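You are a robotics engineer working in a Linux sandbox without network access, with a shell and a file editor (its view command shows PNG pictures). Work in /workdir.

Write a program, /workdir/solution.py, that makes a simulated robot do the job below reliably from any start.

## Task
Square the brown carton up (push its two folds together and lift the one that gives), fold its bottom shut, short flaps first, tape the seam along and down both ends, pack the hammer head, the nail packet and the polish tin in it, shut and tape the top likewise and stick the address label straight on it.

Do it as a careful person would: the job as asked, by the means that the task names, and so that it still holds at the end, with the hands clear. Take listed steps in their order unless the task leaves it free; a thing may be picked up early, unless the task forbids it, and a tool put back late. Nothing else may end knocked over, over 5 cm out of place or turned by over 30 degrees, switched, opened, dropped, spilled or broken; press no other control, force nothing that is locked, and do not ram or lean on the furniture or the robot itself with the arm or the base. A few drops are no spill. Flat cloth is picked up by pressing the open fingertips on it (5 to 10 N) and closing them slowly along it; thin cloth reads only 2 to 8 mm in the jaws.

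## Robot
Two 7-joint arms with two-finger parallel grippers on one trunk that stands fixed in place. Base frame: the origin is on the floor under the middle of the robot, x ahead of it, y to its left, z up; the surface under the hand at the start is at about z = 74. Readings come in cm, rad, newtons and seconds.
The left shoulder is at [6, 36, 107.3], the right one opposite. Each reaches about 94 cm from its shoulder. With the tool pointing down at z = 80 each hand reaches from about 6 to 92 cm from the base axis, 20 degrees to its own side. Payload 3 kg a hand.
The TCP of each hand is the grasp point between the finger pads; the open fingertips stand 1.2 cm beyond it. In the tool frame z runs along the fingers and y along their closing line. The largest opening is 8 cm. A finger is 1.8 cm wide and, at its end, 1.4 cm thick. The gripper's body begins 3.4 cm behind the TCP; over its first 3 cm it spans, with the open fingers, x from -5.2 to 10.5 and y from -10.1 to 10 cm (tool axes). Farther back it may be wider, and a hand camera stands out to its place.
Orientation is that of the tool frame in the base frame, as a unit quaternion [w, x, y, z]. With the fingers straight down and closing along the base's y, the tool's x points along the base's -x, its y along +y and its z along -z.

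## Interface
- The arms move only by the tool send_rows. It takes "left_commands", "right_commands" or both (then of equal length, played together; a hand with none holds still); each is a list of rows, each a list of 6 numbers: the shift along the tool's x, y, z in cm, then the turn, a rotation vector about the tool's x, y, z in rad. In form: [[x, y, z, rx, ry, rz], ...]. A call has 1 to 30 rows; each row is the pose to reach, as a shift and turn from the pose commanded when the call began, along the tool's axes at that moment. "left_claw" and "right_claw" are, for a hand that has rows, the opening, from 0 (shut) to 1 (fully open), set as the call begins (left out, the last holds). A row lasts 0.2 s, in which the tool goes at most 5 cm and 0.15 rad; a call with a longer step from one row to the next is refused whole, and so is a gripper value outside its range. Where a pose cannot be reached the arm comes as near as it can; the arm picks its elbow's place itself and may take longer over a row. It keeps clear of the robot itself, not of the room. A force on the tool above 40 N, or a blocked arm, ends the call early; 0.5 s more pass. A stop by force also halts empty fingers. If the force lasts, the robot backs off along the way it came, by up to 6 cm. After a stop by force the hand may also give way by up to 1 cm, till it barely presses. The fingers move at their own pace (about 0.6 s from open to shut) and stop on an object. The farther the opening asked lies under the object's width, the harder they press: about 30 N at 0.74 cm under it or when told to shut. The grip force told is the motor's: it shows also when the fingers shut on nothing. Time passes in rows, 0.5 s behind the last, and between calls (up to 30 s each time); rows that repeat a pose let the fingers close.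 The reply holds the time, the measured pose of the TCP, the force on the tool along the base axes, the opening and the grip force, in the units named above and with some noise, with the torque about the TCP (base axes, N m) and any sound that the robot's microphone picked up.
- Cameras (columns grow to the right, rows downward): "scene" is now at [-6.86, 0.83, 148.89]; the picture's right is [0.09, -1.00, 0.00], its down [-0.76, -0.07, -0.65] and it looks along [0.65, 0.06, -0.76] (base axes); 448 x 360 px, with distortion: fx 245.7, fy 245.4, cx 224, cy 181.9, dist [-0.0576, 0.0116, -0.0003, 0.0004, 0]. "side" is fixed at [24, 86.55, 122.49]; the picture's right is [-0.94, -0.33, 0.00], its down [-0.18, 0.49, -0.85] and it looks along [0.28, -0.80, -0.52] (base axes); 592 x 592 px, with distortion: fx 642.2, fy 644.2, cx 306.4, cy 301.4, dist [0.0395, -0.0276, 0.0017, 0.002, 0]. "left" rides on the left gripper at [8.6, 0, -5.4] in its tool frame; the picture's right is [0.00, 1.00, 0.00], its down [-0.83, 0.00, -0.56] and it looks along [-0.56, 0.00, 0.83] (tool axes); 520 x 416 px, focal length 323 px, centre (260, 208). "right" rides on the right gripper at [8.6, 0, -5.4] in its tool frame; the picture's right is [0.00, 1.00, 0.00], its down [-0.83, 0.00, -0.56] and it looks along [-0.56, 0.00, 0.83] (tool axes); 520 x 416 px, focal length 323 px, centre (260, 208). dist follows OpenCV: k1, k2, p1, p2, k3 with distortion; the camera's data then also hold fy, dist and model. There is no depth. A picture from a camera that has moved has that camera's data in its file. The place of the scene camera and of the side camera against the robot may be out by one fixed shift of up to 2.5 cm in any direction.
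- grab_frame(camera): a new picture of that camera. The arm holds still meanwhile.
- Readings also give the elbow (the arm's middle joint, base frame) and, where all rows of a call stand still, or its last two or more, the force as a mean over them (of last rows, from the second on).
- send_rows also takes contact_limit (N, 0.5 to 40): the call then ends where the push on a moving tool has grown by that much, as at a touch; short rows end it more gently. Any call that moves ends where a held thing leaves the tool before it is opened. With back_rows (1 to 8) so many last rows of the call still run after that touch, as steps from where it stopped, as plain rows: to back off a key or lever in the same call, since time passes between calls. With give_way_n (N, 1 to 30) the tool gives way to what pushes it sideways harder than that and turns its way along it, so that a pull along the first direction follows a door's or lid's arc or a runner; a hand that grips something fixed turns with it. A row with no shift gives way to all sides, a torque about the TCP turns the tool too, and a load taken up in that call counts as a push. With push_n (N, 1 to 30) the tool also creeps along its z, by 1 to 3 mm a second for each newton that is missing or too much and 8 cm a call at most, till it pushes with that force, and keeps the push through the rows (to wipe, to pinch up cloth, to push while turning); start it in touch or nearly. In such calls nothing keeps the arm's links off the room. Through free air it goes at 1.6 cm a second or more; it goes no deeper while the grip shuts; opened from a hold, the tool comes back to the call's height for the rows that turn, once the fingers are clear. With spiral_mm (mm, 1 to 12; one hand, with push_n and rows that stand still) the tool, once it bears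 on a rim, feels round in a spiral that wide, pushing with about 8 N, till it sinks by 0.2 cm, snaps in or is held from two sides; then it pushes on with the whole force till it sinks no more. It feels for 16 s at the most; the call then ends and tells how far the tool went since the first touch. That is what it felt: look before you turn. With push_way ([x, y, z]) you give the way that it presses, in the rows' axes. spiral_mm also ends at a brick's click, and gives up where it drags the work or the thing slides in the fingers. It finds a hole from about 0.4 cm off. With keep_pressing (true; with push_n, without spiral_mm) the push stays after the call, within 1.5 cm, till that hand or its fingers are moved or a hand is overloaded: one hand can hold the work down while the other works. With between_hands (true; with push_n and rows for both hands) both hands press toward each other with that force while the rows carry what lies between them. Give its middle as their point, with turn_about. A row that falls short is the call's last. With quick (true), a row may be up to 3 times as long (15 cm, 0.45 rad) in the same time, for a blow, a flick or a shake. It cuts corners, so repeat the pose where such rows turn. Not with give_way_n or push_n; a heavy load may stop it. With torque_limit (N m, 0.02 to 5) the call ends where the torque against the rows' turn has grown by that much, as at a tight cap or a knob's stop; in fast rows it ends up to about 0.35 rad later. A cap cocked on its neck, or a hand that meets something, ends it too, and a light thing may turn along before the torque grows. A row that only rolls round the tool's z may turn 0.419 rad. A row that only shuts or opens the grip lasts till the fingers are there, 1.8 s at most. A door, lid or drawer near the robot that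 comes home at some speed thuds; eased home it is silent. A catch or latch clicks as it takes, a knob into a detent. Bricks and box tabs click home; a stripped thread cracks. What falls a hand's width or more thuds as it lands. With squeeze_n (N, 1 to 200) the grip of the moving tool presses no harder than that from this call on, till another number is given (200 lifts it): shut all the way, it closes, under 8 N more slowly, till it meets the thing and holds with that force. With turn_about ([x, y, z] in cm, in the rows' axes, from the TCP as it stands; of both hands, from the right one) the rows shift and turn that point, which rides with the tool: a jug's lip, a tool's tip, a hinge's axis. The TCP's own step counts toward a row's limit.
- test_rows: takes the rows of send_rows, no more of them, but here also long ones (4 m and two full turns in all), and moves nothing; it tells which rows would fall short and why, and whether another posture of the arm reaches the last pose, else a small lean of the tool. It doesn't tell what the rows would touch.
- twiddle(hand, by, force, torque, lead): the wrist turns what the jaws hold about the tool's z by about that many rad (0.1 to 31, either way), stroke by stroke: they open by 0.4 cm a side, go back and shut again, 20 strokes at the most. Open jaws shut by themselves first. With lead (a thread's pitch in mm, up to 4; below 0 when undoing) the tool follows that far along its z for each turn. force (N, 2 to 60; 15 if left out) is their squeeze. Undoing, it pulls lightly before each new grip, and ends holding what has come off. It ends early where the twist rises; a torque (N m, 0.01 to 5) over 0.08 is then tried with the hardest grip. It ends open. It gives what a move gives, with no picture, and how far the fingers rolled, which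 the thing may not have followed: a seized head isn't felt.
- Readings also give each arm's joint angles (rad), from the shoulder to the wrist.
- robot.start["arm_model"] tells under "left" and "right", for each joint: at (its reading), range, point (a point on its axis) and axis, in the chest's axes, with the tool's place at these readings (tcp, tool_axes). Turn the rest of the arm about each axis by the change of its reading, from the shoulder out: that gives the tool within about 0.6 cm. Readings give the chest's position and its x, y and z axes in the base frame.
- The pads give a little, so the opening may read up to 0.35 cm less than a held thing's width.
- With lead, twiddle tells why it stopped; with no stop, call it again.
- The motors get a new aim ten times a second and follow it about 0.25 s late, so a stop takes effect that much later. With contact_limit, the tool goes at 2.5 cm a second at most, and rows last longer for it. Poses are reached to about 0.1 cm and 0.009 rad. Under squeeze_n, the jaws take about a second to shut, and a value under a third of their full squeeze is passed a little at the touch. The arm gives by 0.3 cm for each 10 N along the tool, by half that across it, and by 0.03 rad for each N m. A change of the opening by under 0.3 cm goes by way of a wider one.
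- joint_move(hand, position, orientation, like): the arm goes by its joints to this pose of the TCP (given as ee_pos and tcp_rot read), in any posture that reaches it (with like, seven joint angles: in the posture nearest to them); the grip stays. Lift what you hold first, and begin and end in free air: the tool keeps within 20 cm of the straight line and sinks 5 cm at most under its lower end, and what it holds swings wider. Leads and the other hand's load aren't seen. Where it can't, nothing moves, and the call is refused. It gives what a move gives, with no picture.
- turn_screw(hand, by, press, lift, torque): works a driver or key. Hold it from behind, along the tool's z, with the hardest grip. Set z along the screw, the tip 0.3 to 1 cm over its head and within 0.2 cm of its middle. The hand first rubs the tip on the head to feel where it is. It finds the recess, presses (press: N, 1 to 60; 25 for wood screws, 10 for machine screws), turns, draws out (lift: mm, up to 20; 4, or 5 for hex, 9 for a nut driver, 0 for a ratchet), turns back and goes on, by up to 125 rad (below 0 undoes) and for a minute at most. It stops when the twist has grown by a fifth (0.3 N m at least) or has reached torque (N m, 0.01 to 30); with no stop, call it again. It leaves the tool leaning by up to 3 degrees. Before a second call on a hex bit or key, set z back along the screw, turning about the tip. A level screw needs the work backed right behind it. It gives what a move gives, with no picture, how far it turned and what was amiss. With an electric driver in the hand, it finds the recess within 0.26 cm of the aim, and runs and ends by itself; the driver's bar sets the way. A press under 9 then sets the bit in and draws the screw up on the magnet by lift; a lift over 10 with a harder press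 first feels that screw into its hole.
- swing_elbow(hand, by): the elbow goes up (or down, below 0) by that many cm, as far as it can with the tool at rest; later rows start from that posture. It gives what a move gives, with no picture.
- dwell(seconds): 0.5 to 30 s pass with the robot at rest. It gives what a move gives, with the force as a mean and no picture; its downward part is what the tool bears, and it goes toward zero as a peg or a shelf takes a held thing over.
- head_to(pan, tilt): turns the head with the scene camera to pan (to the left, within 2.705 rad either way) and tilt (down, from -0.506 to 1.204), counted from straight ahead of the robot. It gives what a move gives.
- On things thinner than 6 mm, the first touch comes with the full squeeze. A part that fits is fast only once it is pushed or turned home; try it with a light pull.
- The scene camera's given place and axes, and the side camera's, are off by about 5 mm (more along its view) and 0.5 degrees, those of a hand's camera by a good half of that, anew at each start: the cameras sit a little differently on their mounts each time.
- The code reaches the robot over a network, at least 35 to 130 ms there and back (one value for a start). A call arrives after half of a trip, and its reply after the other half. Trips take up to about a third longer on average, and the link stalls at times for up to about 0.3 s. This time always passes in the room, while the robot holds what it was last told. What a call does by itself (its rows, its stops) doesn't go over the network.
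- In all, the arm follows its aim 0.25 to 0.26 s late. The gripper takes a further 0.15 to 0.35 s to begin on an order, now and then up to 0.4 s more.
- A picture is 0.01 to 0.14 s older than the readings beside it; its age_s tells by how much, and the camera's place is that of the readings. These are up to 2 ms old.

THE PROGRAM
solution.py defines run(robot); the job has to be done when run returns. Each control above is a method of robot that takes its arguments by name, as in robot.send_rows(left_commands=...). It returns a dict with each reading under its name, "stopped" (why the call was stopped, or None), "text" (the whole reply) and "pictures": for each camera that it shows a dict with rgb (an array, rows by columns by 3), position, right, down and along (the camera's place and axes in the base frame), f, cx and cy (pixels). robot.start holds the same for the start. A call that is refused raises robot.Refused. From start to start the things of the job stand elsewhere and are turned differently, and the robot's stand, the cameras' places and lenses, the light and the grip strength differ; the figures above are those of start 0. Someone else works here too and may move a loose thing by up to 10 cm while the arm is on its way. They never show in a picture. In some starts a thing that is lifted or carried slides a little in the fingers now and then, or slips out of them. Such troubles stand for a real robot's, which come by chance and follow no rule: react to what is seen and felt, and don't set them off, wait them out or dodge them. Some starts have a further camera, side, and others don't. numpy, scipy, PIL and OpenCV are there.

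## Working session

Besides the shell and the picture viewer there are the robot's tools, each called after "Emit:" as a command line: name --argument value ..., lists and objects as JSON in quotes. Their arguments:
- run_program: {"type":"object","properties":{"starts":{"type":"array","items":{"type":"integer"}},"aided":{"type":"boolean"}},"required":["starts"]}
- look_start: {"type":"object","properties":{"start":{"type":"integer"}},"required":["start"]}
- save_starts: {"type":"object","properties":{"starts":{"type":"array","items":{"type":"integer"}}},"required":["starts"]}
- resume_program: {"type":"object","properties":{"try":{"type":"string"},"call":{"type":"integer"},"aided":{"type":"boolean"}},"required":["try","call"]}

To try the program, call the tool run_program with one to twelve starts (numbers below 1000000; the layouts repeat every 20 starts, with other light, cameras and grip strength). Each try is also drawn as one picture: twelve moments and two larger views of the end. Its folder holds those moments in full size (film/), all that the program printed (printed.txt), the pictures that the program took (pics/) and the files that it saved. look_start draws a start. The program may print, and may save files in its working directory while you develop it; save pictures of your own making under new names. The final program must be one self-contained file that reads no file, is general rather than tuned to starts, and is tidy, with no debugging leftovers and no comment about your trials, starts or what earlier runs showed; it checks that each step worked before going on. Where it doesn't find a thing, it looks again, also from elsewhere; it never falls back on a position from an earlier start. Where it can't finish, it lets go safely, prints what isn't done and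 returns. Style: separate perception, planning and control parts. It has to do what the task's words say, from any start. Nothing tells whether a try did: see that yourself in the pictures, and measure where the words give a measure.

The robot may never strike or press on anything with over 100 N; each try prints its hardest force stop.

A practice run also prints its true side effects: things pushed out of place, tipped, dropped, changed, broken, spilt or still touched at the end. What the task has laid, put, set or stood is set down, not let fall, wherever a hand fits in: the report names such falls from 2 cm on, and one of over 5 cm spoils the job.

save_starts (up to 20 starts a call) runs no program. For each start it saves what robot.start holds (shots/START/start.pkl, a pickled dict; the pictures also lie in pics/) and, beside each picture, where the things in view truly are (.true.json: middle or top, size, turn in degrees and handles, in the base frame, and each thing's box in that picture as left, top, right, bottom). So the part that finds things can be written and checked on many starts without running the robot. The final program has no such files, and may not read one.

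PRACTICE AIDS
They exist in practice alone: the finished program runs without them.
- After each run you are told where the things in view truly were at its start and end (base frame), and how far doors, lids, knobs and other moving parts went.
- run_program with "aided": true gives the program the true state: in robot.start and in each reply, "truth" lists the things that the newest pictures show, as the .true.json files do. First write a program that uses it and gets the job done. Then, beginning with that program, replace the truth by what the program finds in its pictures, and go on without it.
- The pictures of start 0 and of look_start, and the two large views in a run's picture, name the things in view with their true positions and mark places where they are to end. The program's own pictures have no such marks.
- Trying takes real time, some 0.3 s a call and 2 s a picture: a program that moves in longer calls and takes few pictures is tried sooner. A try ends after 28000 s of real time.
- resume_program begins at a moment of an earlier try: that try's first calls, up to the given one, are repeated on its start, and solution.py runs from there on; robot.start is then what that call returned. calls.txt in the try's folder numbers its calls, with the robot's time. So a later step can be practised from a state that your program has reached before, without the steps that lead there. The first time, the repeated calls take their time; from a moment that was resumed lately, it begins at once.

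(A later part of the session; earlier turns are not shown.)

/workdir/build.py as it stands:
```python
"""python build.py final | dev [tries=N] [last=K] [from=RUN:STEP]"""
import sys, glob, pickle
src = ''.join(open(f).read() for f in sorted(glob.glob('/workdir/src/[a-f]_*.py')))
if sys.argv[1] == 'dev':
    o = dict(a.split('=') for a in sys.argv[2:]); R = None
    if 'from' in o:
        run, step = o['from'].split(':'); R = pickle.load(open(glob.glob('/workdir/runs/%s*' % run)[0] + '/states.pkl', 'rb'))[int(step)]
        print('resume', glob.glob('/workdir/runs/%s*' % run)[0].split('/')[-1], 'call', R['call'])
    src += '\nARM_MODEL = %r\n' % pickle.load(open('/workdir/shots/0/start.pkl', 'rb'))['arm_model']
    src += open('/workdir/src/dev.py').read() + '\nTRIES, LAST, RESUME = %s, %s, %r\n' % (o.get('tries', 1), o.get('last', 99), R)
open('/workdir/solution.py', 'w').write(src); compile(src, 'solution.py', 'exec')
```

```bash
cd /workdir && cat src/e_control.py src/dev.py
```

```text
# ======================================================================================================
# Control
# ======================================================================================================

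class Trouble(Exception):
    """A step did not go as planned."""


class Hands:
    """Moves the two hands along lists of poses and keeps track of what they were last told."""

    ROWS_PER_CALL = 30
    STIFFNESS = 33.0        # N for each cm that a hand gives
    TWIST = 0.03            # rad that it gives for each N m

    def __init__(self, robot):
        self.robot = robot
        self.reading = robot.start
        self.aim = {hand: self.pose(hand) for hand in SIDE}

    def pose(self, hand):
        w, x, y, z = self.reading[hand + '_tcp_rot']
        return vec(*self.reading[hand + '_ee_pos']), Rotation.from_quat([x, y, z, w]).as_matrix()

    def force(self, hand):
        return vec(*self.reading[hand + '_ft_force'])

    def load(self, *hands):
        return max(np.linalg.norm(self.force(hand)) for hand in hands)

    def width(self, hand):
        return self.reading[hand + '_grip_width']

    def heard(self, sound):
        return any(sound in line for line in self.reading['text'].splitlines() if line.startswith('heard'))

    def view(self, hand):
        return View.of(hand, self.robot.grab_frame(camera=hand)['pictures'][hand])

    def wait(self, seconds):
        for part in np.diff(np.linspace(0, seconds, 2 + int(seconds / 30.01))):
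            self.reading = self.robot.dwell(seconds=float(part))

    def unloaded_pose(self, hand):
        """The measured pose less what the hand gives under its load."""
        position, axes = self.pose(hand)
        if self.load(hand) < 2.5:
            return position, axes
        twist = Rotation.from_rotvec(-self.TWIST * vec(*self.reading[hand + '_ft_torque'])).as_matrix()
        return position - self.force(hand) / self.STIFFNESS, twist @ axes

    def move(self, frame=BASE, step=4.5, swing=0.14, hold=1, opening=None, limits=None, **ways):
        """Move hands together through their poses (left=[...], right=[...]), given in a frame.

        step (cm) and swing (rad) bound a row, hold rows end the move, opening (cm) is set as it begins and limits go
        to send_rows. Returns whether a contact limit ended the move; any other stop raises Trouble.
        """
        limits = limits or {}
        paths = self._paths({hand: [frame.pose(pose) for pose in way] for hand, way in ways.items()}, step, swing, hold)
        claws = {} if opening is None else {hand + '_claw': float(np.clip(opening / FULL_OPENING, 0, 1)) for hand in ways}
        for first in range(0, len(next(iter(paths.values()))), self.ROWS_PER_CALL):
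            part = {hand: path[first:first + self.ROWS_PER_CALL] for hand, path in paths.items()}
            rows = {hand + '_commands': self._rows(hand, poses) for hand, poses in part.items()}
            self.reading = self.robot.send_rows(**rows, **claws, **limits)
            stopped = self.reading['stopped']
            strayed = [hand for hand, poses in part.items() if not self._arrive(hand, poses[-1], limits.get('push_way'))]
            if stopped and 'contact_limit' in limits and 'as much as was asked' in self.reading['text']:
                return True
            if stopped or strayed:
                raise Trouble(f'a move was stopped ({stopped})' if stopped else f'the {strayed[0]} hand fell short')
        return False

    def go(self, hand, *poses, **options):
        return self.move(**options, **{hand: poses})

    def shift(self, hand, *offsets, frame=BASE, **options):
        """Move one hand by offsets from its aim, along a frame's axes."""
        return self.go(hand, *[shifted(self.aim[hand], frame.axes @ offset) for offset in offsets], **options)

    def travel(self, height, frame=BASE, opening=None, hold=1, **goals):
        """Bring hands to their goals by way of a height (base frame)."""
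        self.move(opening=opening, hold=hold, **{hand: travel_way(hand, self.aim[hand], frame.pose(goal), height) for hand, goal in goals.items()})

    def grip(self, hand, opening, rows=5):
        self.go(hand, opening=opening, hold=rows)

    def touch(self, hand, pose, force, frame=BASE, step=0.4):
        """Move toward a pose until the hand meets something; returns whether it did."""
        return self.go(hand, pose, frame=frame, step=step, limits={'contact_limit': force})

    def push(self, force, way=-EZ, frame=BASE, keep=False, hold=5, step=0.6, swing=0.05, **ways):
        """Go through poses, or stand, while pressing with a force; way is along the frame's axes."""
        limits = {'push_n': force, 'push_way': (self.aim[next(iter(ways))][1].T @ frame.axes @ way).tolist()}
        self.move(frame, step, swing, hold, limits={**limits, 'keep_pressing': True} if keep else limits, **ways)

    def unwind(self, hand):
        """Bring an arm that stands in free air back to an easy posture if it has wound itself up."""
        joints = vec(*self.reading[hand + '_joint angles'])
        if np.abs(joints[[2, 4]]).max() > 0.5:
            position, axes = self.aim[hand]
            x, y, z, w = Rotation.from_matrix(axes).as_quat().tolist()
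            self.reading = self.robot.joint_move(hand=hand, position=position.tolist(), orientation=[w, x, y, z], like=Arm.EASY.tolist())
            self.aim[hand] = self.pose(hand)

    def _paths(self, ways, step, swing, hold):
        paths = {hand: [] for hand in ways}
        last = {hand: self.aim[hand] for hand in ways}
        for k in range(max(len(way) for way in ways.values())):
            goal = {hand: way[k] if k < len(way) else last[hand] for hand, way in ways.items()}
            count = max(steps_needed(last[hand], goal[hand], step, swing) for hand in ways)
            for hand in ways:
                paths[hand] += [between(last[hand], goal[hand], share) for share in np.linspace(0, 1, count + 1)[1:]]
            last = goal
        return {hand: path + [last[hand]] * hold for hand, path in paths.items()}

    def _rows(self, hand, poses):
        position, axes = self.aim[hand]
        return [(axes.T @ (p - position)).tolist() + rotation_between(axes, r).tolist() for p, r in poses]

    def _arrive(self, hand, goal, push_way):
        """Bring the aim up to date after a call; returns whether the hand came to its goal."""
        position, axes = self.unloaded_pose(hand)
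        if push_way is not None:
            way = self.aim[hand][1] @ push_way
            goal = shifted(goal, way * (way @ (position - goal[0])))
        load = self.load(hand)
        arrived = (np.linalg.norm(position - goal[0]) < 0.9 + 0.03 * load
                   and np.linalg.norm(rotation_between(axes, goal[1])) < 0.06 + 0.003 * load)
        self.aim[hand] = goal if arrived and not self.reading['stopped'] else (position, axes)
        return arrived


# ---------------- dev harness (not part of the final file) ----------------
import pickle, base64, time, traceback, zlib
np.set_printoptions(precision=1, suppress=True, linewidth=200)
RANGE = np.array([[-2.9, -1.76, -2.9, 0.07, -2.9, -0.6, -3.6], [2.9, 1.76, 2.9, 3.07, 2.9, 3.1, 2.1]])
THINGS = {t.name: t for t in (HAMMER, PACKET, TIN, GUN, FEEDER, LABEL, LEAFLET, FLAT)}
def fs(f): return 'None' if f is None else '(%.1f,%.1f,%.1f)' % (*f.origin[:2], f.yaw)
class Tap:
    def __init__(s, robot, calls=0):
        s.r = robot; s.start = dict(robot.start); s.start.setdefault('pictures', {}); s.start.setdefault('arm_model', ARM_MODEL); s.Refused = robot.Refused; s.calls = calls; s.stage = '-'; s.f = open('log.txt', 'w')
        s.truth = {}; s.shots = []; s.now = {}; s.job = None
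    def log(s, *a): print(*a, file=s.f, flush=True)
    def __getattr__(s, name):
        fn = getattr(s.r, name)
        def call(**k):
            s.calls += 1
            try: rep = fn(**k)
            except Exception as e: s.log(s.calls, s.stage, name, 'REFUSED', e); raise
            if name == 'grab_frame':
                T = rep.get('truth') or []; T = T['things'] if isinstance(T, dict) else T
                s.now = {t['name']: t for t in T}; s.truth.update(s.now)
                s.shots.append(dict(call=s.calls, stage=s.stage, truth=s.now, state=pack_state(s.job))); pickle.dump(s.shots, open('shots.pkl', 'wb'))
                s.log(s.calls, s.stage, 'picture', k['camera']); return rep
            if 'left_ee_pos' not in rep: return rep
            notes = [l[:150] for l in rep['text'].split('\n') if not l.startswith(('time_s', 'left_', 'right_', 'chest', 'head pan', 'stops so far')) and 'joints allow' not in l]
            o = ''; K = s.job.carton.frame if s.job.carton else Frame(vec(0, 0, 74))
            for h in SIDE:
                if name == 'send_rows' and h + '_commands' not in k and np.linalg.norm(rep[h + '_ft_force']) < 2.5: continue
                q = np.array(rep[h + '_joint angles']); m = np.minimum(q - RANGE[0], RANGE[1] - q)
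                o += ' %s%s F%s T%.2f w%.2f%s' % (h[0].upper(), K.to_local(rep[h + '_ee_pos']), K.axes.T @ rep[h + '_ft_force'], np.linalg.norm(rep[h + '_ft_torque']), rep[h + '_grip_width'], ' LIM%s' % q if m.min() < 0.12 else '')
            s.log(s.calls, s.stage, name[:4], ''.join(x[0] for x in ('push_n', 'contact_limit') if x in k), o.replace('[ ', '[').replace('  ', ' '), rep['stopped'] or '', notes or '')
            return rep
        return call
    def angles(s):
        return ' '.join(sorted('%s=%.0f' % (''.join(w[0] for w in n.split()[2:]), t['now']) for n, t in s.truth.items() if 'now' in t))
    def true_carton(s):
        T = s.now
        for p, q in (('brown carton', 'brown carton back wall'), ('brown carton left wall', 'brown carton right wall')):
            if p in T and q in T:
                a, b = vec(*T[p]['centre']), vec(*T[q]['centre']); return '(%.1f,%.1f,%.1f)' % (*((a + b) / 2)[:2], wrap(bearing(a - b) + (90 if p == 'brown carton' else 0) + 45, 180) - 45)
def pack_state(j):
    f = lambda F: F and (F.origin.tolist(), float(F.yaw))
    if j.cameras is None: return None
    return dict(mounts={h: m.tolist() for h, m in j.cameras.mounts.items()}, colour={h: m.tolist() for h, m in j.cameras.table_colour.items()}, table=None if j.table is None else j.table.tolist(), site=f(j.site),
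                places={t.name: f(F) for t, F in j.places.items()}, carton=j.carton and (f(j.carton.frame), [float(b) for b in j.carton.bends], j.carton.stance and j.carton.stance.middle))
def unpack_state(j, S):
    f = lambda F: F and Frame(vec(*F[0]), F[1])
    j.cameras = Cameras.__new__(Cameras); j.cameras.mounts = {h: vec(*m) for h, m in S['mounts'].items()}; j.cameras.table_colour = {h: np.float32(m) for h, m in S['colour'].items()}
    j.table = S['table'] and np.float32(S['table']); j.site = f(S['site']); j.places = {THINGS[n]: f(F) for n, F in S['places'].items()}
    c = S['carton']; j.carton = c and Carton(f(c[0]), tuple(c[1]), {None: None, BOTTOM_UP.middle: BOTTOM_UP, UPRIGHT.middle: UPRIGHT}[c[2]])
class DevHands(Hands):
    def _paths(s, ways, *a):
        paths = super()._paths(ways, *a); n = len(next(iter(paths.values()))); worst = 99; room = 99
        fixed = Obstacles([p for t, F in s.job.places.items() if t in (LEAFLET, FEEDER) for p in F.place(t.bulk)])
        for k in sorted(set(range(0, n, 3)) | {n - 1}):
            P = {h: paths[h][k] if h in paths else s.aim[h] for h in SIDE}
            if np.linalg.norm(P['left'][0] - P['right'][0]) < 40:
                worst = min(worst, Obstacles([P['left'][0] + b @ P['left'][1].T for b in hand_boxes(s.width('left'))]).clearance(hand_points(P['right'], s.width('right'))))
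            for h in paths: room = min(room, fixed.clearance(hand_points(P[h], s.width(h))))
        if worst < 3 or room < 1.5: s.robot.log('      near: hands %.1f fixed %.1f' % (worst, room))
        return paths
class DevJob(Job):
    def note(s, *a): s.tap.log('   NOTE', *a); print(*a)
    def find(s, thing, views, reach=None):
        r = super().find(thing, views, reach); T = [t for n, t in s.tap.truth.items() if n.endswith(thing.name)]
        s.tap.log('   found', thing.name, fs(r), [(t['centre'][:2], t['yaw'], t.get('tilt')) for t in T] if thing is not FLAT else ''); return r
    def look_at_carton(s):
        try: return super().look_at_carton()
        finally: s.tap.log('   carton', fs(s.carton.frame), np.round(s.carton.bends), 'true', s.tap.true_carton(), s.tap.angles())
def run(robot):
    tap = Tap(robot, RESUME['call'] if RESUME else 0); job = tap.job = DevJob(tap); job.tap = tap; states = {}; job.hands = DevHands(tap); job.hands.job = job
    if RESUME: unpack_state(job, RESUME['state'])
    steps = job.steps()
    for k, (name, step) in enumerate(steps):
        if k < (RESUME['step'] if RESUME else 0) or k > LAST: continue
        tap.stage = 's%d' % k; tap.log('==', k, name, 'site', fs(job.site)); states[k] = dict(step=k, call=tap.calls, state=pack_state(job)); pickle.dump(states, open('states.pkl', 'wb'))
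        for attempt in range(TRIES):
            try:
                step(); break
            except (Trouble, robot.Refused) as trouble:
                print('call %d, %s: %s' % (tap.calls, name, str(trouble)[:200])); tap.log('   TROUBLE', trouble, [f.name for f in traceback.extract_tb(trouble.__traceback__)][1:])
                if attempt == TRIES - 1: return
                job.let_go()
    states[k + 1] = dict(step=k + 1, call=tap.calls, state=pack_state(job)); pickle.dump(states, open('states.pkl', 'wb')); print('done', tap.calls)
```

```bash
cd /workdir && head -290 src/f_job.py
```

```text
# ======================================================================================================
# The job
# ======================================================================================================

def check(condition, complaint):
    if not condition:
        raise Trouble(complaint)


class Job:
    """The steps of the job, each of which looks first, acts and then checks its result."""

    def __init__(self, robot):
        self.hands = Hands(robot)
        self.first_views = [View.of(hand, picture) for hand, picture in robot.start['pictures'].items() if hand in SIDE]
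        self.arms = {hand: Arm(robot.start['arm_model'][hand], vec(*robot.start['chest position'])) for hand in SIDE}
        self.cameras = self.table = self.site = self.carton = None
        self.pinning = False    # whether the left hand is holding the flaps down
        self.places = {}        # the frame of each thing that lies on the table
        self.held = None        # the hand that carries something and the pose in which it took it

    def steps(self):
        return [('find the things', self.survey),
                ('lay the flat carton in a free place', self.lay_out),
                ('square the carton up', self.square_up),
                ('stand the carton on its top', self.stand_up),
                ('fold the short bottom flaps', self.fold_short_flaps),
                ('turn the seam into reach', self.spin),
                ('shut and tape the bottom', self.shut_and_tape),
                ('turn the carton upright', self.overturn),
                ('spread the long top flaps', self.splay),
                *[(f'pack the {item.name}', lambda item=item: self.pack(item)) for item in ITEMS],
                ('fold the short top flaps', self.fold_short_flaps),
                ('shut and tape the top', self.shut_and_tape),
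                ('stick the label on', self.label)]

    # ---- looking

    @property
    def height(self):
        """The height at which the hands pass over the carton and the small things."""
        return max([TABLE_HEIGHT + FEEDER_TOP] + [part[:, 2].max() for part in (self.carton.bulk if self.carton else ())]) + HEADROOM

    def view(self, hand):
        return self.cameras.develop(self.hands.view(hand))

    def parts(self, *leaving_out):
        """The parts of all that is on the table, but for some things."""
        parts = [part for thing, place in self.places.items() if thing not in leaving_out for part in place.place(thing.bulk)]
        return parts + (self.carton.bulk if self.carton and FLAT not in leaving_out else [])

    def photograph(self, viewpoints):
        views = []
        for numbers in viewpoints:
            self.hands.travel(self.height, BASE.moved(TABLE_HEIGHT * EZ), FULL_OPENING, hold=3, **survey_poses(*numbers))
            views += [self.hands.view(hand) for hand in SIDE]
        return views

    def find(self, thing, views, reach=None):
        """Look for a thing in some views, within a reach of its last place or anywhere, and note where it is."""
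        allowed = on_table(self.table) & (within(self.places[thing], reach) if reach else True)
        arguments = (views, TABLE_HEIGHT, self.parts(thing), allowed)
        found = (find_feeder(*arguments) if thing is FEEDER else find_flat(*arguments, self.places.get(FLAT)) if thing is FLAT
                 else find_thing(thing, *arguments))
        if found:
            self.places[thing] = found
        return found

    def find_again(self, thing, views):
        """Look for a thing near its last place, and then all over the table."""
        found = self.find(thing, views, 14)
        for viewpoints in (SURVEY, SECOND_SURVEY):
            if not found and not self.pinning:
                views = views + [self.cameras.develop(view) for view in self.photograph(viewpoints)]
                found = self.find(thing, views)
        check(found, f'the {thing.name} is not to be seen')
        return found

    def look_out(self):
        """Views from two opposite corners of the site."""
        self.hands.travel(self.height, lookout_frame(self.site), FULL_OPENING, hold=3, **lookout_poses())
        for hand in SIDE:
            self.hands.unwind(hand)
        return [self.view(hand) for hand in SIDE]

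    def look_at_carton(self):
        views = self.look_out()
        found = find_carton(views, self.carton, ())
        if not found:
            views += [self.cameras.develop(view) for view in self.photograph(SURVEY)]
            found = find_carton(views, self.carton, ())
        check(found, 'the carton does not look as it should')
        self.carton = found
        return views

    def survey(self):
        views, wanted = list(self.first_views), (LEAFLET, FEEDER, GUN, FLAT, TIN, PACKET, HAMMER)
        for viewpoints in (SURVEY, SECOND_SURVEY):
            views += self.photograph(viewpoints)
            self.cameras, self.places = Cameras(views, TABLE_HEIGHT), {}
            developed = [self.cameras.develop(view) for view in views]
            self.table = find_table(developed, TABLE_HEIGHT)
            missing = [thing.name for thing in wanted if not self.find(thing, developed)]
            if not missing:
                break
        check(not missing, 'not found: ' + ', '.join(missing))

    def choose_site(self, work, yaws):
        """The best frame for some work: clear of what must stay put and, if that can be, of the items and near the carton."""
        near = self.carton.frame if self.carton else self.places[FLAT]
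        items = [Obstacles(place.place(item.parts)) for item, place in self.places.items() if item in ITEMS]

        def cost(frame):
            return 0.005 * frame.gap(near) + 0.1 * sum(item.clearance(frame.to_base(work.low_space)) < 1 for item in items)

        self.site = work.best_frame(self.arms, Obstacles(self.parts(FLAT, *ITEMS)), self.table, yaws, cost)

    # ---- handling loose things

    def make_way(self, hand, goal):
        """Park the other hand if it stands near the way to a goal."""
        other, = set(SIDE) - {hand}
        if not self.pinning and SIDE[hand] * (goal[0] - self.hands.aim[other][0])[1] < 34:
            self.hands.travel(self.height, **{other: (vec(44, 54 * SIDE[other], TABLE_HEIGHT + 35), upright())})

    def approach(self, thing, plan, height=13.0):
        """Bring a hand over a thing until it has seen it stay in place. plan() gives the hand, its pose and maybe more."""
        for _ in range(4):
            hand, pose, *more = plan()
            before = self.places[thing]
            self.make_way(hand, pose)
            over = shifted(pose, height * EZ)
            self.hands.travel(self.height, opening=FULL_OPENING, hold=3, **{hand: over})
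            now = self.find_again(thing, [self.view(hand)]).nearest_turn(before, min(thing.period, 180) if thing in ITEMS else 360)
            if before.gap(now) < 1.2 and abs(now.yaw - before.yaw) < 10 and np.allclose(self.hands.aim[hand][0], over[0], atol=1):
                return hand, now.pose(before.local_pose(pose)), *more
        raise Trouble(f'the {thing.name} does not stay in one place')

    def take(self, thing, hand, pose, width, opening):
        self.hands.go(hand, shifted(pose, 4.5 * EZ), opening=opening)
        check(not self.hands.touch(hand, pose, 6, step=0.6), f'the fingers met something beside the {thing.name}')
        self.hands.grip(hand, 0)
        check(abs(self.hands.width(hand) - width) < 0.6, f'the {thing.name} is not in the fingers')
        self.held = hand, pose

    def set_down(self, hand, pose):
        """Lower what a hand holds until it, or the hand, is borne, and let go."""
        self.hands.touch(hand, shifted(pose, -1.5 * EZ), 3)
        self.hands.grip(hand, self.hands.width(hand) + 1.2, 4)
        self.held = None
        self.hands.shift(hand, 14 * EZ)

    def put_back(self):
        hand, pose = self.held
        self.hands.go(hand, shifted(pose, 18 * EZ), shifted(pose, 2.5 * EZ), hold=3)
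        self.set_down(hand, pose)

    def drag(self, item, good):
        """Drag an item under the fingertips to a good place."""
        def plan():
            found = plan_drag(item, self.places[item], Obstacles(self.parts(item)), self.table, self.arms, good)
            check(found, f'there is no free place for the {item.name}')
            return found

        hand, pose, shift = self.approach(item, plan)
        self.hands.go(hand, shifted(pose, 0.8 * EZ), opening=0)
        self.hands.push(8, **{hand: []})
        self.hands.push(8, step=1.0, hold=2, **{hand: [shifted(self.hands.aim[hand], shift)]})
        self.hands.shift(hand, 3 * EZ, 13 * EZ)
        self.hands.grip(hand, FULL_OPENING)
        self.places[item] = Frame(self.places[item].origin + shift, self.places[item].yaw)
        self.find_again(item, [self.view(hand)])

    def clear_away(self, space):
        """Drag the items out of a space (points); returns how many drags that took."""
        def room(item, place):
            return Obstacles(place.place(item.parts)).clearance(space)

        for drags in range(6):
            in_the_way = [item for item in ITEMS if item in self.places and room(item, self.places[item]) < 1.0]
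            if not in_the_way:
                return drags
            item = min(in_the_way, key=lambda item: -self.places[item].gap(self.site))
            fixed = Obstacles(self.parts(FLAT, item))
            self.drag(item, lambda places: [grasp and room(item, place) > 2.2
                                            for place, grasp in zip(places, plan_grasps(item, places, fixed, self.arms))])
        raise Trouble('the items stay in the way')

    # ---- squaring up

    def lay_out(self):
        work = squaring_work()
        self.choose_site(work, (-15, -10, -5, 0))
        for _ in range(5):
            flat = self.places[FLAT]
            turn = wrap(self.site.yaw - flat.yaw)
            in_place = flat.gap(self.site) < 0.9 and abs(turn) < 3
            goal = flat if in_place else Frame(self.site.origin, flat.yaw + np.clip(turn, -100, 100))
            way, swept = plan_slide(flat, goal, self.parts(FLAT, *ITEMS), self.parts(FLAT, LEAFLET, FEEDER, GUN), self.table)
            self.clear_away(np.vstack([swept, self.site.to_base(work.low_space)]))
            if self.find_again(FLAT, self.look_out()).gap(flat) > 1.2:
                continue
            if in_place:
                return
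            self.slide(self.places[FLAT], way)
            self.find_again(FLAT, self.look_out())
        raise Trouble('the flat carton did not follow the fingers')

    def slide(self, flat, way):
        hands = self.hands
        hands.travel(self.height, flat, 2.5, **sliding_poses(way[-1].yaw - flat.yaw, 2.2))
        hands.push(8, left=[], right=[])
        for first in range(0, len(way), 20):
            grip, part = {hand: flat.local_pose(hands.aim[hand]) for hand in SIDE}, way[first:first + 20]
            hands.push(8, step=2.0, swing=0.1, hold=2, **together(*[held_at(frame, grip) for frame in part]))
            flat = self.places[FLAT] = part[-1]

    def square_up(self):
        """Push the folds together, lift the right one, and bend the walls past square, since they spring back."""
        hands, flat = self.hands, self.places[FLAT]
        hands.travel(self.height, flat, 4.8, **fold_grip(1.1, 0.8))
        hands.move(flat, step=0.4, **together(fold_grip(1.1), fold_grip(0.5)))
        hands.move(flat, step=0.15, hold=3, **together(fold_grip(-0.3)))
        check(3 < hands.load('left', 'right') < 22, 'the folds are not between the fingers')
        hands.shift('right', 1.2 * EZ, step=0.3)
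        hands.move(flat, step=0.15, hold=3, **together(opening_poses(*OPENING[0])))
        hands.move(flat, hold=3, **opening_way(OPENING[:3]))
        check(1.5 < hands.load('left', 'right') < 18, 'the fold did not give')
        del self.places[FLAT]
        self.carton = Carton(flat.moved(LYING_PLACE), (88,))
        hands.move(flat, hold=3, **opening_way(OPENING[2:]))
        hands.wait(25)
        hands.move(flat, hold=3, **opening_way(EASING))
        hands.move(step=0.6, **{hand: [shifted(hands.aim[hand], flat.axes @ by)] for hand, by in (('left', (0, 5, 3)), ('right', (0, -6, 0)))})
        self.look_at_carton()
        check(72 < self.carton.bends[0] < 105, 'the carton is not square')

    def turn_over(self, grip, start, end, heights, opening):
        """Squeeze the carton between the hands, turn it as grip says at some heights and set it down; start and end lie at its middle."""
        hands, squeeze = self.hands, -0.24
        hands.travel(self.height, start, opening, **grip(0, 1.8))
        hands.move(start, step=0.3, hold=3, **together(grip(0, squeeze)))
        check(2.5 < hands.load('left', 'right') < 20, 'the carton is not between the hands')
        frames = [start.toward(end, share) for share in np.linspace(0, 1, len(heights))]
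        hands.move(step=1.5, swing=0.1, hold=2, **together(*[
            held_at(Frame(vec(*frame.origin[:2], TABLE_HEIGHT + height), frame.yaw), grip(share, squeeze))
            for frame, share, height in zip(frames, np.linspace(0, 1, len(heights)), heights)]))
        hands.move(end.moved(EZ), step=1.5, **together(grip(1, squeeze)))
        hands.move(end, step=0.4, hold=2, **together(grip(1, squeeze)))
        hands.move(end, step=0.6, **together(grip(1, 1.0), held_at(Frame(5 * EZ), grip(1, 2.5))))

    def stand_up(self):
        shares = np.linspace(0, 1, 10)
        end = self.site.moved(STANDING_PLACE)
        self.turn_over(standing_grip, self.carton.frame.moved(FLANK * EZ), end.moved(BOTTOM_UP.middle * EZ),
                       FLANK + 1 + 4.3 * shares + 3 * sin(180 * shares), 4.4)
        self.carton = Carton(end.moved(turn=-90), (0, 0, 0), BOTTOM_UP)
        self.look_at_carton()

    def overturn(self):
        self.turn_over(overturning_grip, self.carton.frame.moved(BOTTOM_UP.middle * EZ), self.site.moved((UPRIGHT.middle + 0.1) * EZ),
                       17.5 - 2.5 * np.linspace(0, 1, 21) ** 3, 5.6)
        self.carton = Carton(self.site, (0, 0, 0), UPRIGHT)
        self.look_at_carton()

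    # ---- folding

    def sweep(self, poses, *keys, **options):
        """Move through poses(angle, reach) for some (angle, reach) keys."""
        return self.hands.move(self.carton.frame, step=1.0, hold=2, **options, **together(*[poses(*key) for key in keys]))

    def fold_short_flaps(self):
        """Bend the short flaps far past level and hold them, so that they stay level when let go."""
        def poses(angle, reach):
            return short_flap_poses(self.carton.stance, angle, reach)

        self.hands.travel(self.height, self.carton.frame, FULL_OPENING, **poses(-15, 5.5))
        self.sweep(poses, (0, 5), (30, 4.5), (60, 4), (90, 3.3), (110, 3.2), (128, 3.2))
        for angle in range(136, 169, 8):
            self.sweep(poses, (angle, 3.2))
            if self.hands.load('left', 'right') > 12:
                break
        self.hands.wait(15 if angle > 160 else 90)
        self.sweep(poses, (110, 3), (70, 3), (30, 5))
        self.hands.move(**{hand: [shifted(self.hands.aim[hand], by) for by in ((0, 0, 5), (0, 10 * side, 8))] for hand, side in SIDE.items()})
        self.carton = replace(self.carton, bends=self.carton.bends[:2] + (90,))
        self.look_at_carton()
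```

```bash
cd /workdir && tail -n +291 src/f_job.py
```

```text
    def spin(self):
        """Turn the carton on the table by one of its long flaps."""
        work = seam_work()
        self.choose_site(work, (-5, 0, 5, 10))
        hands, start, end = self.hands, self.carton.frame, self.site
        swept = [start.toward(end, share).to_base(cloud([box((-END, END), (-FLANK, FLANK), (1,))])) for share in np.linspace(0, 1, 9)]
        if self.clear_away(np.vstack([*swept, end.to_base(work.low_space)])):
            self.look_at_carton()
            start = self.carton.frame
        hands.travel(self.height, start, 4, left=flap_pinch(10))
        check(not hands.touch('left', flap_pinch(5.1), 4, start), 'the fingers met the flap')
        hands.grip('left', 0)
        check(0.1 < hands.width('left') < 1, 'the flap is not in the fingers')
        hands.go('left', *[start.toward(end, share).pose(flap_pinch(5.1)) for share in np.linspace(0, 1, 9)], swing=0.08, hold=2)
        hands.grip('left', 3.2, 4)
        self.carton = replace(self.carton, frame=end)
        self.look_at_carton()
        check(abs(self.carton.frame.yaw - end.yaw) < 10, 'the carton did not turn with its flap')

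    def splay(self):
        """Bend the long flaps outward until they stay level, so that a hand can reach deep into the carton."""
        self.hands.travel(self.height, self.carton.frame, 4, **splaying_poses(10, 9))
        self.sweep(splaying_poses, (10, 6), (-10, 5.5), (-30, 5), *[(angle, 4.2) for angle in range(-50, -156, -15)])
        self.hands.wait(10)
        self.sweep(splaying_poses, *[(angle, 4.5) for angle in range(-140, -49, 15)], (-40, 9))
        self.carton = replace(self.carton, bends=(-92, -92, 0))
        self.look_at_carton()
        check(max(self.carton.bends[:2]) < -70, 'the long flaps did not stay spread')

    def raise_long_flaps(self):
        start = min(self.carton.bends[:2]) - 5
        self.hands.travel(self.height, self.carton.frame, 4, **raising_poses(start, 8))
        self.sweep(raising_poses, *[(angle, np.interp(angle, (-75, -40), (6.4, 5.5))) for angle in np.linspace(start, 10, 9)])
        self.hands.wait(8)
        self.sweep(raising_poses, (-15, 5.5), (-35, 5.5), (-45, 8.5))
        self.carton = replace(self.carton, bends=(-22, -22, 90))
        self.look_at_carton()

    def shut_long_flaps(self):
        """Fold both long flaps, and end with the left hand pressing on both, astride the seam."""
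        hands, frame, stance = self.hands, self.carton.frame, self.carton.stance

        def both(angle, reach):
            return long_flap_poses(stance, angle, reach)

        def left(angle, reach):
            return {'left': both(angle, reach)['left']}

        def straddle(angle, reach):
            return {'left': straddling_pose(stance, angle, reach)}

        start = min(*self.carton.bends[:2], 0) - 22
        hands.travel(self.height, frame, 1.0, **both(start, 9))
        self.sweep(both, (start, 5.5))
        jammed = self.sweep(both, (-10, 5.5), (15, 5), (30, 5), (45, 5), (60, 5), (75, 4.6), limits={'contact_limit': 16})
        check(not jammed, 'the long flaps catch on the short ones')
        self.sweep(both, (85, 4.2), (93, 4))
        hands.wait(10)
        self.sweep(left, (60, 5), (30, 5), (0, 6), (-10, 8))
        hands.travel(frame.origin[2] + stance.top + 10, frame, STRADDLE_OPENING, **straddle(-10, 8))
        self.sweep(straddle, (-5, 6), (20, 5.2), (40, 5), (60, 4.5), (75, 4.2), (88, 3.8))
        hands.push(18, keep=True, left=[])
        self.pinning = True
        check(abs(frame.to_local(hands.pose('left')[0])[2] - straddle(90, 3.8)['left'][0][2]) < 0.7, 'the long flaps do not lie flat')
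        hands.shift('right', (1, -1, 3), (3, -8, 8), frame=frame)
        self.carton = replace(self.carton, bends=(90, 90, 90))

    # ---- taping

    def roller(self):
        """Where the right hand means the gun's roller to be, in the carton's frame."""
        position, axes = self.carton.frame.local_pose(self.hands.aim['right'])
        return position + axes @ ROLLER_IN_HAND

    def roll(self, *keys, force=None, way=None, **options):
        """Take the roller through (x, z, tilt) keys, pressing along a way if a force is given."""
        poses, frame = [roller_pose(*key) for key in keys], self.carton.frame
        if force:
            return self.hands.push(force, unit(way), frame, **{'step': 0.5, 'hold': 3, **options}, right=poses)
        return self.hands.go('right', *poses, frame=frame, **{'step': 0.4, 'swing': 0.05, 'hold': 4, **options})

    def tape_far_end(self):
        """Press the roller on the far wall, roll it up and take it over the edge."""
        hands, frame, top, low = self.hands, self.carton.frame, self.carton.stance.top, leg_end(self.carton.stance)
        wanted, give = 5.2, 0.15

        def pressure():
            return (frame.axes.T @ hands.force('right'))[0]

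        x = END + ROLLER_RADIUS
        self.roll(*taping_keys(self.carton.stance)[:3], step=4, swing=0.12)
        x -= wanted * give
        for z, tilt in ((low, FAR_TILT), (low + 2, FAR_TILT), (top - 0.6, TOP_TILT)):
            for _ in range(4):
                self.roll((x, z, tilt))
                if abs(pressure() - wanted) < 0.9:
                    break
                x += np.clip((pressure() - wanted) * give, -0.6, 0.6)
            check(2.5 < pressure() < 9, 'the roller does not bear on the far wall')
        self.roll((x, top + 0.6, TOP_TILT), (x - 0.3, top + 1.3, TOP_TILT), (END - 0.4, top + 1.6, TOP_TILT))
        for _ in range(3):
            if pressure() > 2.5:
                self.roll((END - 0.4, self.roller()[2] + 0.4, TOP_TILT))

    def tape_seam(self):
        hands, frame, stance = self.hands, self.carton.frame, self.carton.stance
        for x in (END - 0.4, 7.5, 5):
            self.roll((x, self.roller()[2], TOP_TILT), force=8, way=-EZ)
        hands.go('left', *steadying_way(stance), frame=frame, step=2)
        hands.push(15, keep=True, left=[])
        for x, tilt in ((-3, -20), (0.4 - END, -35)):
            self.roll((x, self.roller()[2], tilt), force=8, way=-EZ)

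    def tape_near_end(self):
        """Roll round the near edge and down the wall, and tip the gun up until its blade cuts the tape."""
        edge, low = self.roller()[2] - 1.0, leg_end(self.carton.stance)
        self.roll(*[(-END - sin(angle), edge + cos(angle), np.interp(angle, (0, 90), (-38, NEAR_TILT))) for angle in range(0, 91, 15)],
                  force=6, way=EX - EZ, step=0.15)
        for z in (self.carton.stance.top - 0.8, low + 1.5, low):
            self.roll((self.roller()[0], z, NEAR_TILT), force=5, way=EX, step=0.3)
        wall = self.roller()[0] + ROLLER_RADIUS
        for tilt in (-55, -45, -41, -38, -35, -32):
            self.hands.go('right', cutting_pose(wall, low, tilt), frame=self.carton.frame, step=0.5, swing=0.05, hold=2)
            if self.hands.heard('snap'):
                break
        check(self.hands.heard('snap'), 'the tape was not cut')
        self.roll(*taping_keys(self.carton.stance)[-3:], step=3, swing=0.12, hold=1)

    def shut_and_tape(self):
        if min(self.carton.bends[:2]) < -50:
            self.raise_long_flaps()
        self.shut_long_flaps()
        hand, pose = self.approach(GUN, lambda: ('right', self.places[GUN].pose(GUN_GRASP)), 17)
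        self.take(GUN, hand, pose, GUN_HANDLE, 4.8)
        self.hands.shift(hand, 2 * EZ, (10 + self.carton.stance.top) * EZ)
        self.tape_far_end()
        self.tape_seam()
        self.tape_near_end()
        self.put_back()
        self.hands.shift('left', (0, 2, 4), frame=self.carton.frame)
        self.pinning = False
        views = self.look_at_carton()
        for end in (1, -1):
            self.hands.travel(self.height, self.carton.frame, hold=3, right=end_viewpoint(self.carton.stance, end))
            views.append(self.view('right'))
        seam, legs = measure_tape(views, self.carton)
        self.note('tape', seam, legs)
        check(seam > 0.9 and min(legs) > 3, 'the tape does not run along the seam and down both ends')

    def note(self, *what):
        pass

    # ---- packing

    def pack(self, item):
        hands, frame = self.hands, self.carton.frame

        def grasps(places):
            return plan_grasps(item, places, Obstacles(self.parts(item)), self.arms)

        def plan():
            found, = grasps([self.places[item]])
            check(found, f'no hand gets at the {item.name}')
            return found

        if not grasps([self.places[item]])[0]:
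            self.drag(item, grasps)
        hand, pose = self.approach(item, plan)
        self.take(item, hand, pose, item.size[1], grasp_opening(item))
        x, y, yaw = PACKING[item]
        aside = frame.to_local(pose[0])[1]
        height = CARRY_HEIGHT if abs(aside) > 15 else CARRY_HEIGHT + 7
        hands.travel(TABLE_HEIGHT + height, frame, **{hand: (vec(x, np.sign(aside) * 16, height), upright(yaw))})
        hands.go(hand, *[(vec(x, y, z), upright(yaw)) for z in (height, UPRIGHT.top - 1)], frame=frame, step=3, hold=3)
        check(abs(hands.width(hand) - item.size[1]) < 0.6, f'the {item.name} slipped out')
        self.set_down(hand, frame.pose((vec(x, y, UPRIGHT.top - 3), upright(yaw))))
        del self.places[item]
        hands.shift(hand, 6 * EZ, opening=FULL_OPENING, hold=3)
        self.view(hand)
        self.look_at_carton()

    # ---- labelling

    def label(self):
        hands = self.hands
        hand, _ = self.approach(FEEDER, lambda: ('left', self.places[FEEDER].pose((vec(-4, 0, FEEDER_TOP), upright()))), 11)
        feeder, frame = self.places[FEEDER], self.carton.frame
        around, held = label_scoop()
        hands.travel(TABLE_HEIGHT + 20, feeder, 2.2, left=shifted(around, (-3.5, 0, 0)))
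        hands.go('left', around, frame=feeder, step=0.8, hold=2)
        hands.go('left', around, held, frame=feeder, step=0.35, hold=4, opening=0)
        hands.shift('left', (0.3, 0, 2), (1.5, 0, 5), (2, 0, 10), frame=feeder, step=0.5, hold=2)
        self.view('left')
        hands.travel(TABLE_HEIGHT + 22, frame, left=label_laying_pose(5.9, 8))
        hands.go('left', *[label_laying_pose(*key) for key in ((6.3, 5.8), (7.2, 4.5), (7.8, 3.5))], frame=frame, step=0.4, hold=2)
        self.view('left')
        self.view('right')
        hands.travel(self.height, frame, 0, right=shifted(label_pinning_pose(5), (0, -2, 0)))
        hands.go('right', label_pinning_pose(0.8), frame=frame, step=1.5)
        hands.push(6, keep=True, right=[])
        hands.grip('left', 1.6, 4)
        hands.shift('left', (-1, 0.5, 0), (-2.5, 1.5, 0), (-4, 4, 1), frame=frame, step=0.4)
        hands.shift('right', 4 * EZ, step=1.5)
        hands.travel(self.height, lookout_frame(self.site), FULL_OPENING, left=lookout_poses()['left'])
        for x in (3.3, 1.1, -1.1, -3.3):
            hands.travel(frame.origin[2] + UPRIGHT.top + 5, frame, 1.6, right=tip_at(LABEL_PLACE + vec(x, 0, 0.6), upright()))
            hands.push(6, right=[])
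        views = self.look_at_carton()
        frame = self.carton.frame
        label = find_thing(LABEL, views, frame.origin[2] + UPRIGHT.top, (), within(frame, 11))
        check(label, 'the label is not on the carton')
        self.note('label', frame.to_local(label.origin), wrap(label.yaw - frame.yaw, 180))
        check(abs(wrap(label.yaw - frame.yaw, 180)) < 5, 'the label is not straight')

    # ---- giving up a step

    def let_go(self):
        """Put back what a hand still carries and draw both hands out of the work."""
        hands = self.hands
        if self.held and hands.width(self.held[0]) > 1:
            hands.shift(self.held[0], 12 * EZ, step=2)
            self.put_back()
        self.held, self.pinning = None, False
        hands.move(step=1.0, **{hand: [shifted(hands.aim[hand], -4 * hands.aim[hand][1][:, 2])] for hand in SIDE})


def run(robot):
    job = Job(robot)
    steps = job.steps()
    for done, (name, step) in enumerate(steps):
        for _ in range(3):
            try:
                step()
                break
            except (Trouble, robot.Refused) as trouble:
                print(f'Trying to {name}: {trouble}.')
                job.let_go()
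        else:
            print('Not done: ' + '; '.join(name for name, _ in steps[done:]) + '.')
            return
```

```bash
cd /workdir && python build.py dev
```

```text
(no output)
```

Emit:
run_program --starts '[0,5]' --aided true

```text
start 0: the program ran to its end; ended at 79 s after 36 calls; force stops 1, the hardest at 40 N; side effects: order carton right is still touched; order carton left is still touched; picture: runs/045_start0/film.png
truly, at the start (base frame, cm): brown carton middle [51.0, 19.0, 74.2], turned -90.0 degrees; hammer head middle [41.1, 45.2, 75.5], turned -103.0 degrees; brown carton inside top [47.0, 19.0, 81.3], turned -90.0 degrees; nail packet middle [50.7, 35.5, 75.4], turned -49.0 degrees; polish tin middle [45.3, -30.5, 75.6], turned -61.0 degrees; address label middle [61.3, 43.0, 81.5], turned -90.0 degrees; brown carton back top flap middle [59.1, 5.0, 75.1], turned to 0.0 degrees (shut 90.0, open 0.0); brown carton back wall middle [51.0, 5.0, 75.1], turned to 178.0 degrees (shut 90.0, open 0.0); red tape gun middle [57.4, -16.6, 76.9], turned 10.0 degrees; brown carton back bottom flap middle [42.9, 5.0, 75.1], turned to 0.0 degrees (shut 90.0, open 0.0); brown carton front top flap middle [59.1, 19.0, 74.2], turned to 0.0 degrees (shut 90.0, open 0.0); brown carton left top flap middle [58.7, 22.0, 74.8], turned to 0.0 degrees (shut 90.0, open 0.0); brown carton left wall middle [51.0, 22.0, 74.8], turned to 2.0 degrees (shut 90.0, open 0.0); brown carton left bottom flap middle [43.3, 22.0, 74.8], turned to 0.0 degrees (shut 90.0, open 0.0); brown carton front bottom flap middle [42.9, 19.0, 74.2], turned to 0.0 degrees (shut 90.0, open 0.0); label feeder middle [65.1, 43.0, 77.7], turned -90.0 degrees
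truly, at the end (base frame, cm): brown carton middle [47.0, 21.6, 75.7], turned -90.0 degrees; hammer head middle [41.1, 45.2, 75.5], turned -103.0 degrees; brown carton inside top [43.0, 22.6, 82.8], turned -90.0 degrees; nail packet middle [48.4, 44.1, 75.4], turned -49.0 degrees; polish tin middle [45.3, -30.5, 75.6], turned -61.0 degrees; address label middle [61.3, 43.0, 81.5], turned -90.0 degrees; brown carton left wall middle [46.9, 24.7, 75.9], turned to 2.2 degrees (shut 90.0, open 0.0); brown carton right wall middle [47.1, 4.8, 78.5], turned to 2.2 degrees (shut 90.0, open 0.0); brown carton left top flap middle [54.7, 24.7, 75.9], turned to 0.0 degrees (shut 90.0, open 0.0); brown carton back wall middle [47.0, 7.9, 78.7], turned to 177.8 degrees (shut 90.0, open 0.0); brown carton right bottom flap middle [39.3, 4.8, 78.5], turned to 0.0 degrees (shut 90.0, open 0.0); brown carton left bottom flap middle [39.2, 24.6, 75.9], turned to 0.0 degrees (shut 90.0, open 0.0); brown carton right top flap middle [54.8, 4.9, 78.5], turned to 0.0 degrees (shut 90.0, open 0.0); brown carton front top flap middle [55.1, 21.6, 75.7], turned to 0.1 degrees (shut 90.0, open 0.0); brown carton back bottom flap middle [38.9, 7.8, 78.7], turned to 0.0 degrees (shut 90.0, open 0.0); brown carton front bottom flap middle [38.8, 21.5, 75.7], turned to 0.1 degrees (shut 90.0, open 0.0)
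truly, parts that move: brown carton back top flap turns from 90 (shut) to 0 (open) degrees: 0 at the start, 0 to 0 on the way, 0 at the end; brown carton back wall turns from 90 (shut) to 0 (open) degrees: 178 at the start, 177.8 to 178 on the way, 177.8 at the end; brown carton back bottom flap turns from 90 (shut) to 0 (open) degrees: 0 at the start, 0 to 0 on the way, 0 at the end; brown carton front top flap turns from 90 (shut) to 0 (open) degrees: 0 at the start, 0 to 0.1 on the way, 0.1 at the end; brown carton left top flap turns from 90 (shut) to 0 (open) degrees: 0 at the start, 0 to 0 on the way, 0 at the end; brown carton left wall turns from 90 (shut) to 0 (open) degrees: 2 at the start, 2 to 2.2 on the way, 2.2 at the end; brown carton left bottom flap turns from 90 (shut) to 0 (open) degrees: 0 at the start, 0 to 0 on the way, 0 at the end; brown carton front bottom flap turns from 90 (shut) to 0 (open) degrees: 0 at the start, 0 to 0.1 on the way, 0.1 at the end
call 36, square the carton up: a move was stopped (stopped in row 3 (left hand): the force on the tool passed its limit at 40 N (the readings are from after the stop); the commanded pose is now the measured one)

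start 5: the program ran to its end; ended at 61 s after 28 calls; force stops 1, the hardest at 40 N; side effects: order carton right is still touched; order carton left is still touched; picture: runs/045_start5/film.png
truly, at the start (base frame, cm): brown carton middle [56.0, 24.0, 74.2], turned -90.0 degrees; hammer head middle [73.4, 35.5, 75.5], turned -160.0 degrees; brown carton inside top [52.0, 24.0, 81.3], turned -90.0 degrees; nail packet middle [56.1, 49.8, 75.4], turned 142.0 degrees; polish tin middle [55.4, -30.3, 75.6], turned -51.0 degrees; address label middle [66.3, 48.0, 81.5], turned -90.0 degrees; brown carton left bottom flap middle [48.2, 27.0, 74.8], turned to 0.0 degrees (shut 90.0, open 0.0); brown carton back bottom flap middle [47.9, 10.0, 75.1], turned to 0.0 degrees (shut 90.0, open 0.0); brown carton front bottom flap middle [47.9, 24.0, 74.2], turned to 0.0 degrees (shut 90.0, open 0.0); brown carton left wall middle [56.0, 27.0, 74.8], turned to 2.0 degrees (shut 90.0, open 0.0); brown carton back wall middle [56.0, 10.0, 75.1], turned to 178.0 degrees (shut 90.0, open 0.0); label feeder middle [70.1, 48.0, 77.7], turned -90.0 degrees; brown carton left top flap middle [63.7, 27.0, 74.8], turned to 0.0 degrees (shut 90.0, open 0.0); brown carton back top flap middle [64.1, 10.0, 75.1], turned to 0.0 degrees (shut 90.0, open 0.0); brown carton front top flap middle [64.1, 24.0, 74.2], turned to 0.0 degrees (shut 90.0, open 0.0); red tape gun middle [62.4, -11.6, 76.9], turned 10.0 degrees
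truly, at the end (base frame, cm): brown carton middle [48.3, 26.6, 75.7], turned -91.0 degrees; hammer head middle [73.4, 35.5, 75.5], turned -160.0 degrees; brown carton inside top [44.3, 27.7, 82.8], turned -91.0 degrees; nail packet middle [56.1, 49.8, 75.4], turned 142.0 degrees; polish tin middle [55.4, -30.3, 75.6], turned -51.0 degrees; address label middle [66.3, 48.0, 81.5], turned -90.0 degrees; brown carton left wall middle [48.3, 29.6, 75.9], turned to 2.1 degrees (shut 90.0, open 0.0); brown carton right wall middle [47.9, 9.8, 78.5], turned to 2.1 degrees (shut 90.0, open 0.0); brown carton left top flap middle [56.1, 29.4, 75.9], turned to 0.0 degrees (shut 90.0, open 0.0); brown carton back wall middle [47.9, 12.9, 78.7], turned to 177.9 degrees (shut 90.0, open 0.0); brown carton left bottom flap middle [40.6, 29.8, 75.9], turned to 0.0 degrees (shut 90.0, open 0.0); brown carton right top flap middle [55.6, 9.6, 78.5], turned to 0.0 degrees (shut 90.0, open 0.0); brown carton right bottom flap middle [40.1, 10.0, 78.5], turned to 0.0 degrees (shut 90.0, open 0.0); brown carton front top flap middle [56.4, 26.4, 75.7], turned to 0.0 degrees (shut 90.0, open 0.0); brown carton back top flap middle [56.1, 12.7, 78.7], turned to 0.0 degrees (shut 90.0, open 0.0); brown carton front bottom flap middle [40.1, 26.8, 75.7], turned to 0.1 degrees (shut 90.0, open 0.0)
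truly, parts that move: brown carton left bottom flap turns from 90 (shut) to 0 (open) degrees: 0 at the start, 0 to 0 on the way, 0 at the end; brown carton back bottom flap turns from 90 (shut) to 0 (open) degrees: 0 at the start, 0 to 0 on the way, 0 at the end; brown carton front bottom flap turns from 90 (shut) to 0 (open) degrees: 0 at the start, 0 to 0.1 on the way, 0.1 at the end; brown carton left wall turns from 90 (shut) to 0 (open) degrees: 2 at the start, 2 to 2.1 on the way, 2.1 at the end; brown carton back wall turns from 90 (shut) to 0 (open) degrees: 178 at the start, 177.9 to 178 on the way, 177.9 at the end; brown carton left top flap turns from 90 (shut) to 0 (open) degrees: 0 at the start, 0 to 0 on the way, 0 at the end; brown carton back top flap turns from 90 (shut) to 0 (open) degrees: 0 at the start, 0 to 0 on the way, 0 at the end; brown carton front top flap turns from 90 (shut) to 0 (open) degrees: 0 at the start, 0 to 0 on the way, 0 at the end
call 28, square the carton up: a move was stopped (stopped in row 3 (left hand): the force on the tool passed its limit at 40 N (the readings are from after the stop); the commanded pose is now the measured one)
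```

```bash
cd /workdir && ls -la --time-style=full-iso runs | tail -5
```

```text
drwxr-xr-x  4 agent agent 4096 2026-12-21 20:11:53.619154770 +0000 042_start0
drwxr-xr-x  4 agent agent 4096 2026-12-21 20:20:15.355154770 +0000 043_start0
drwxr-xr-x  4 agent agent 4096 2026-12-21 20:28:45.131154770 +0000 044_start0
drwxr-xr-x  4 agent agent 4096 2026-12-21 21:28:00.587154770 +0000 045_start0
drwxr-xr-x  4 agent agent 4096 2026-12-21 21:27:34.251154770 +0000 045_start5
```

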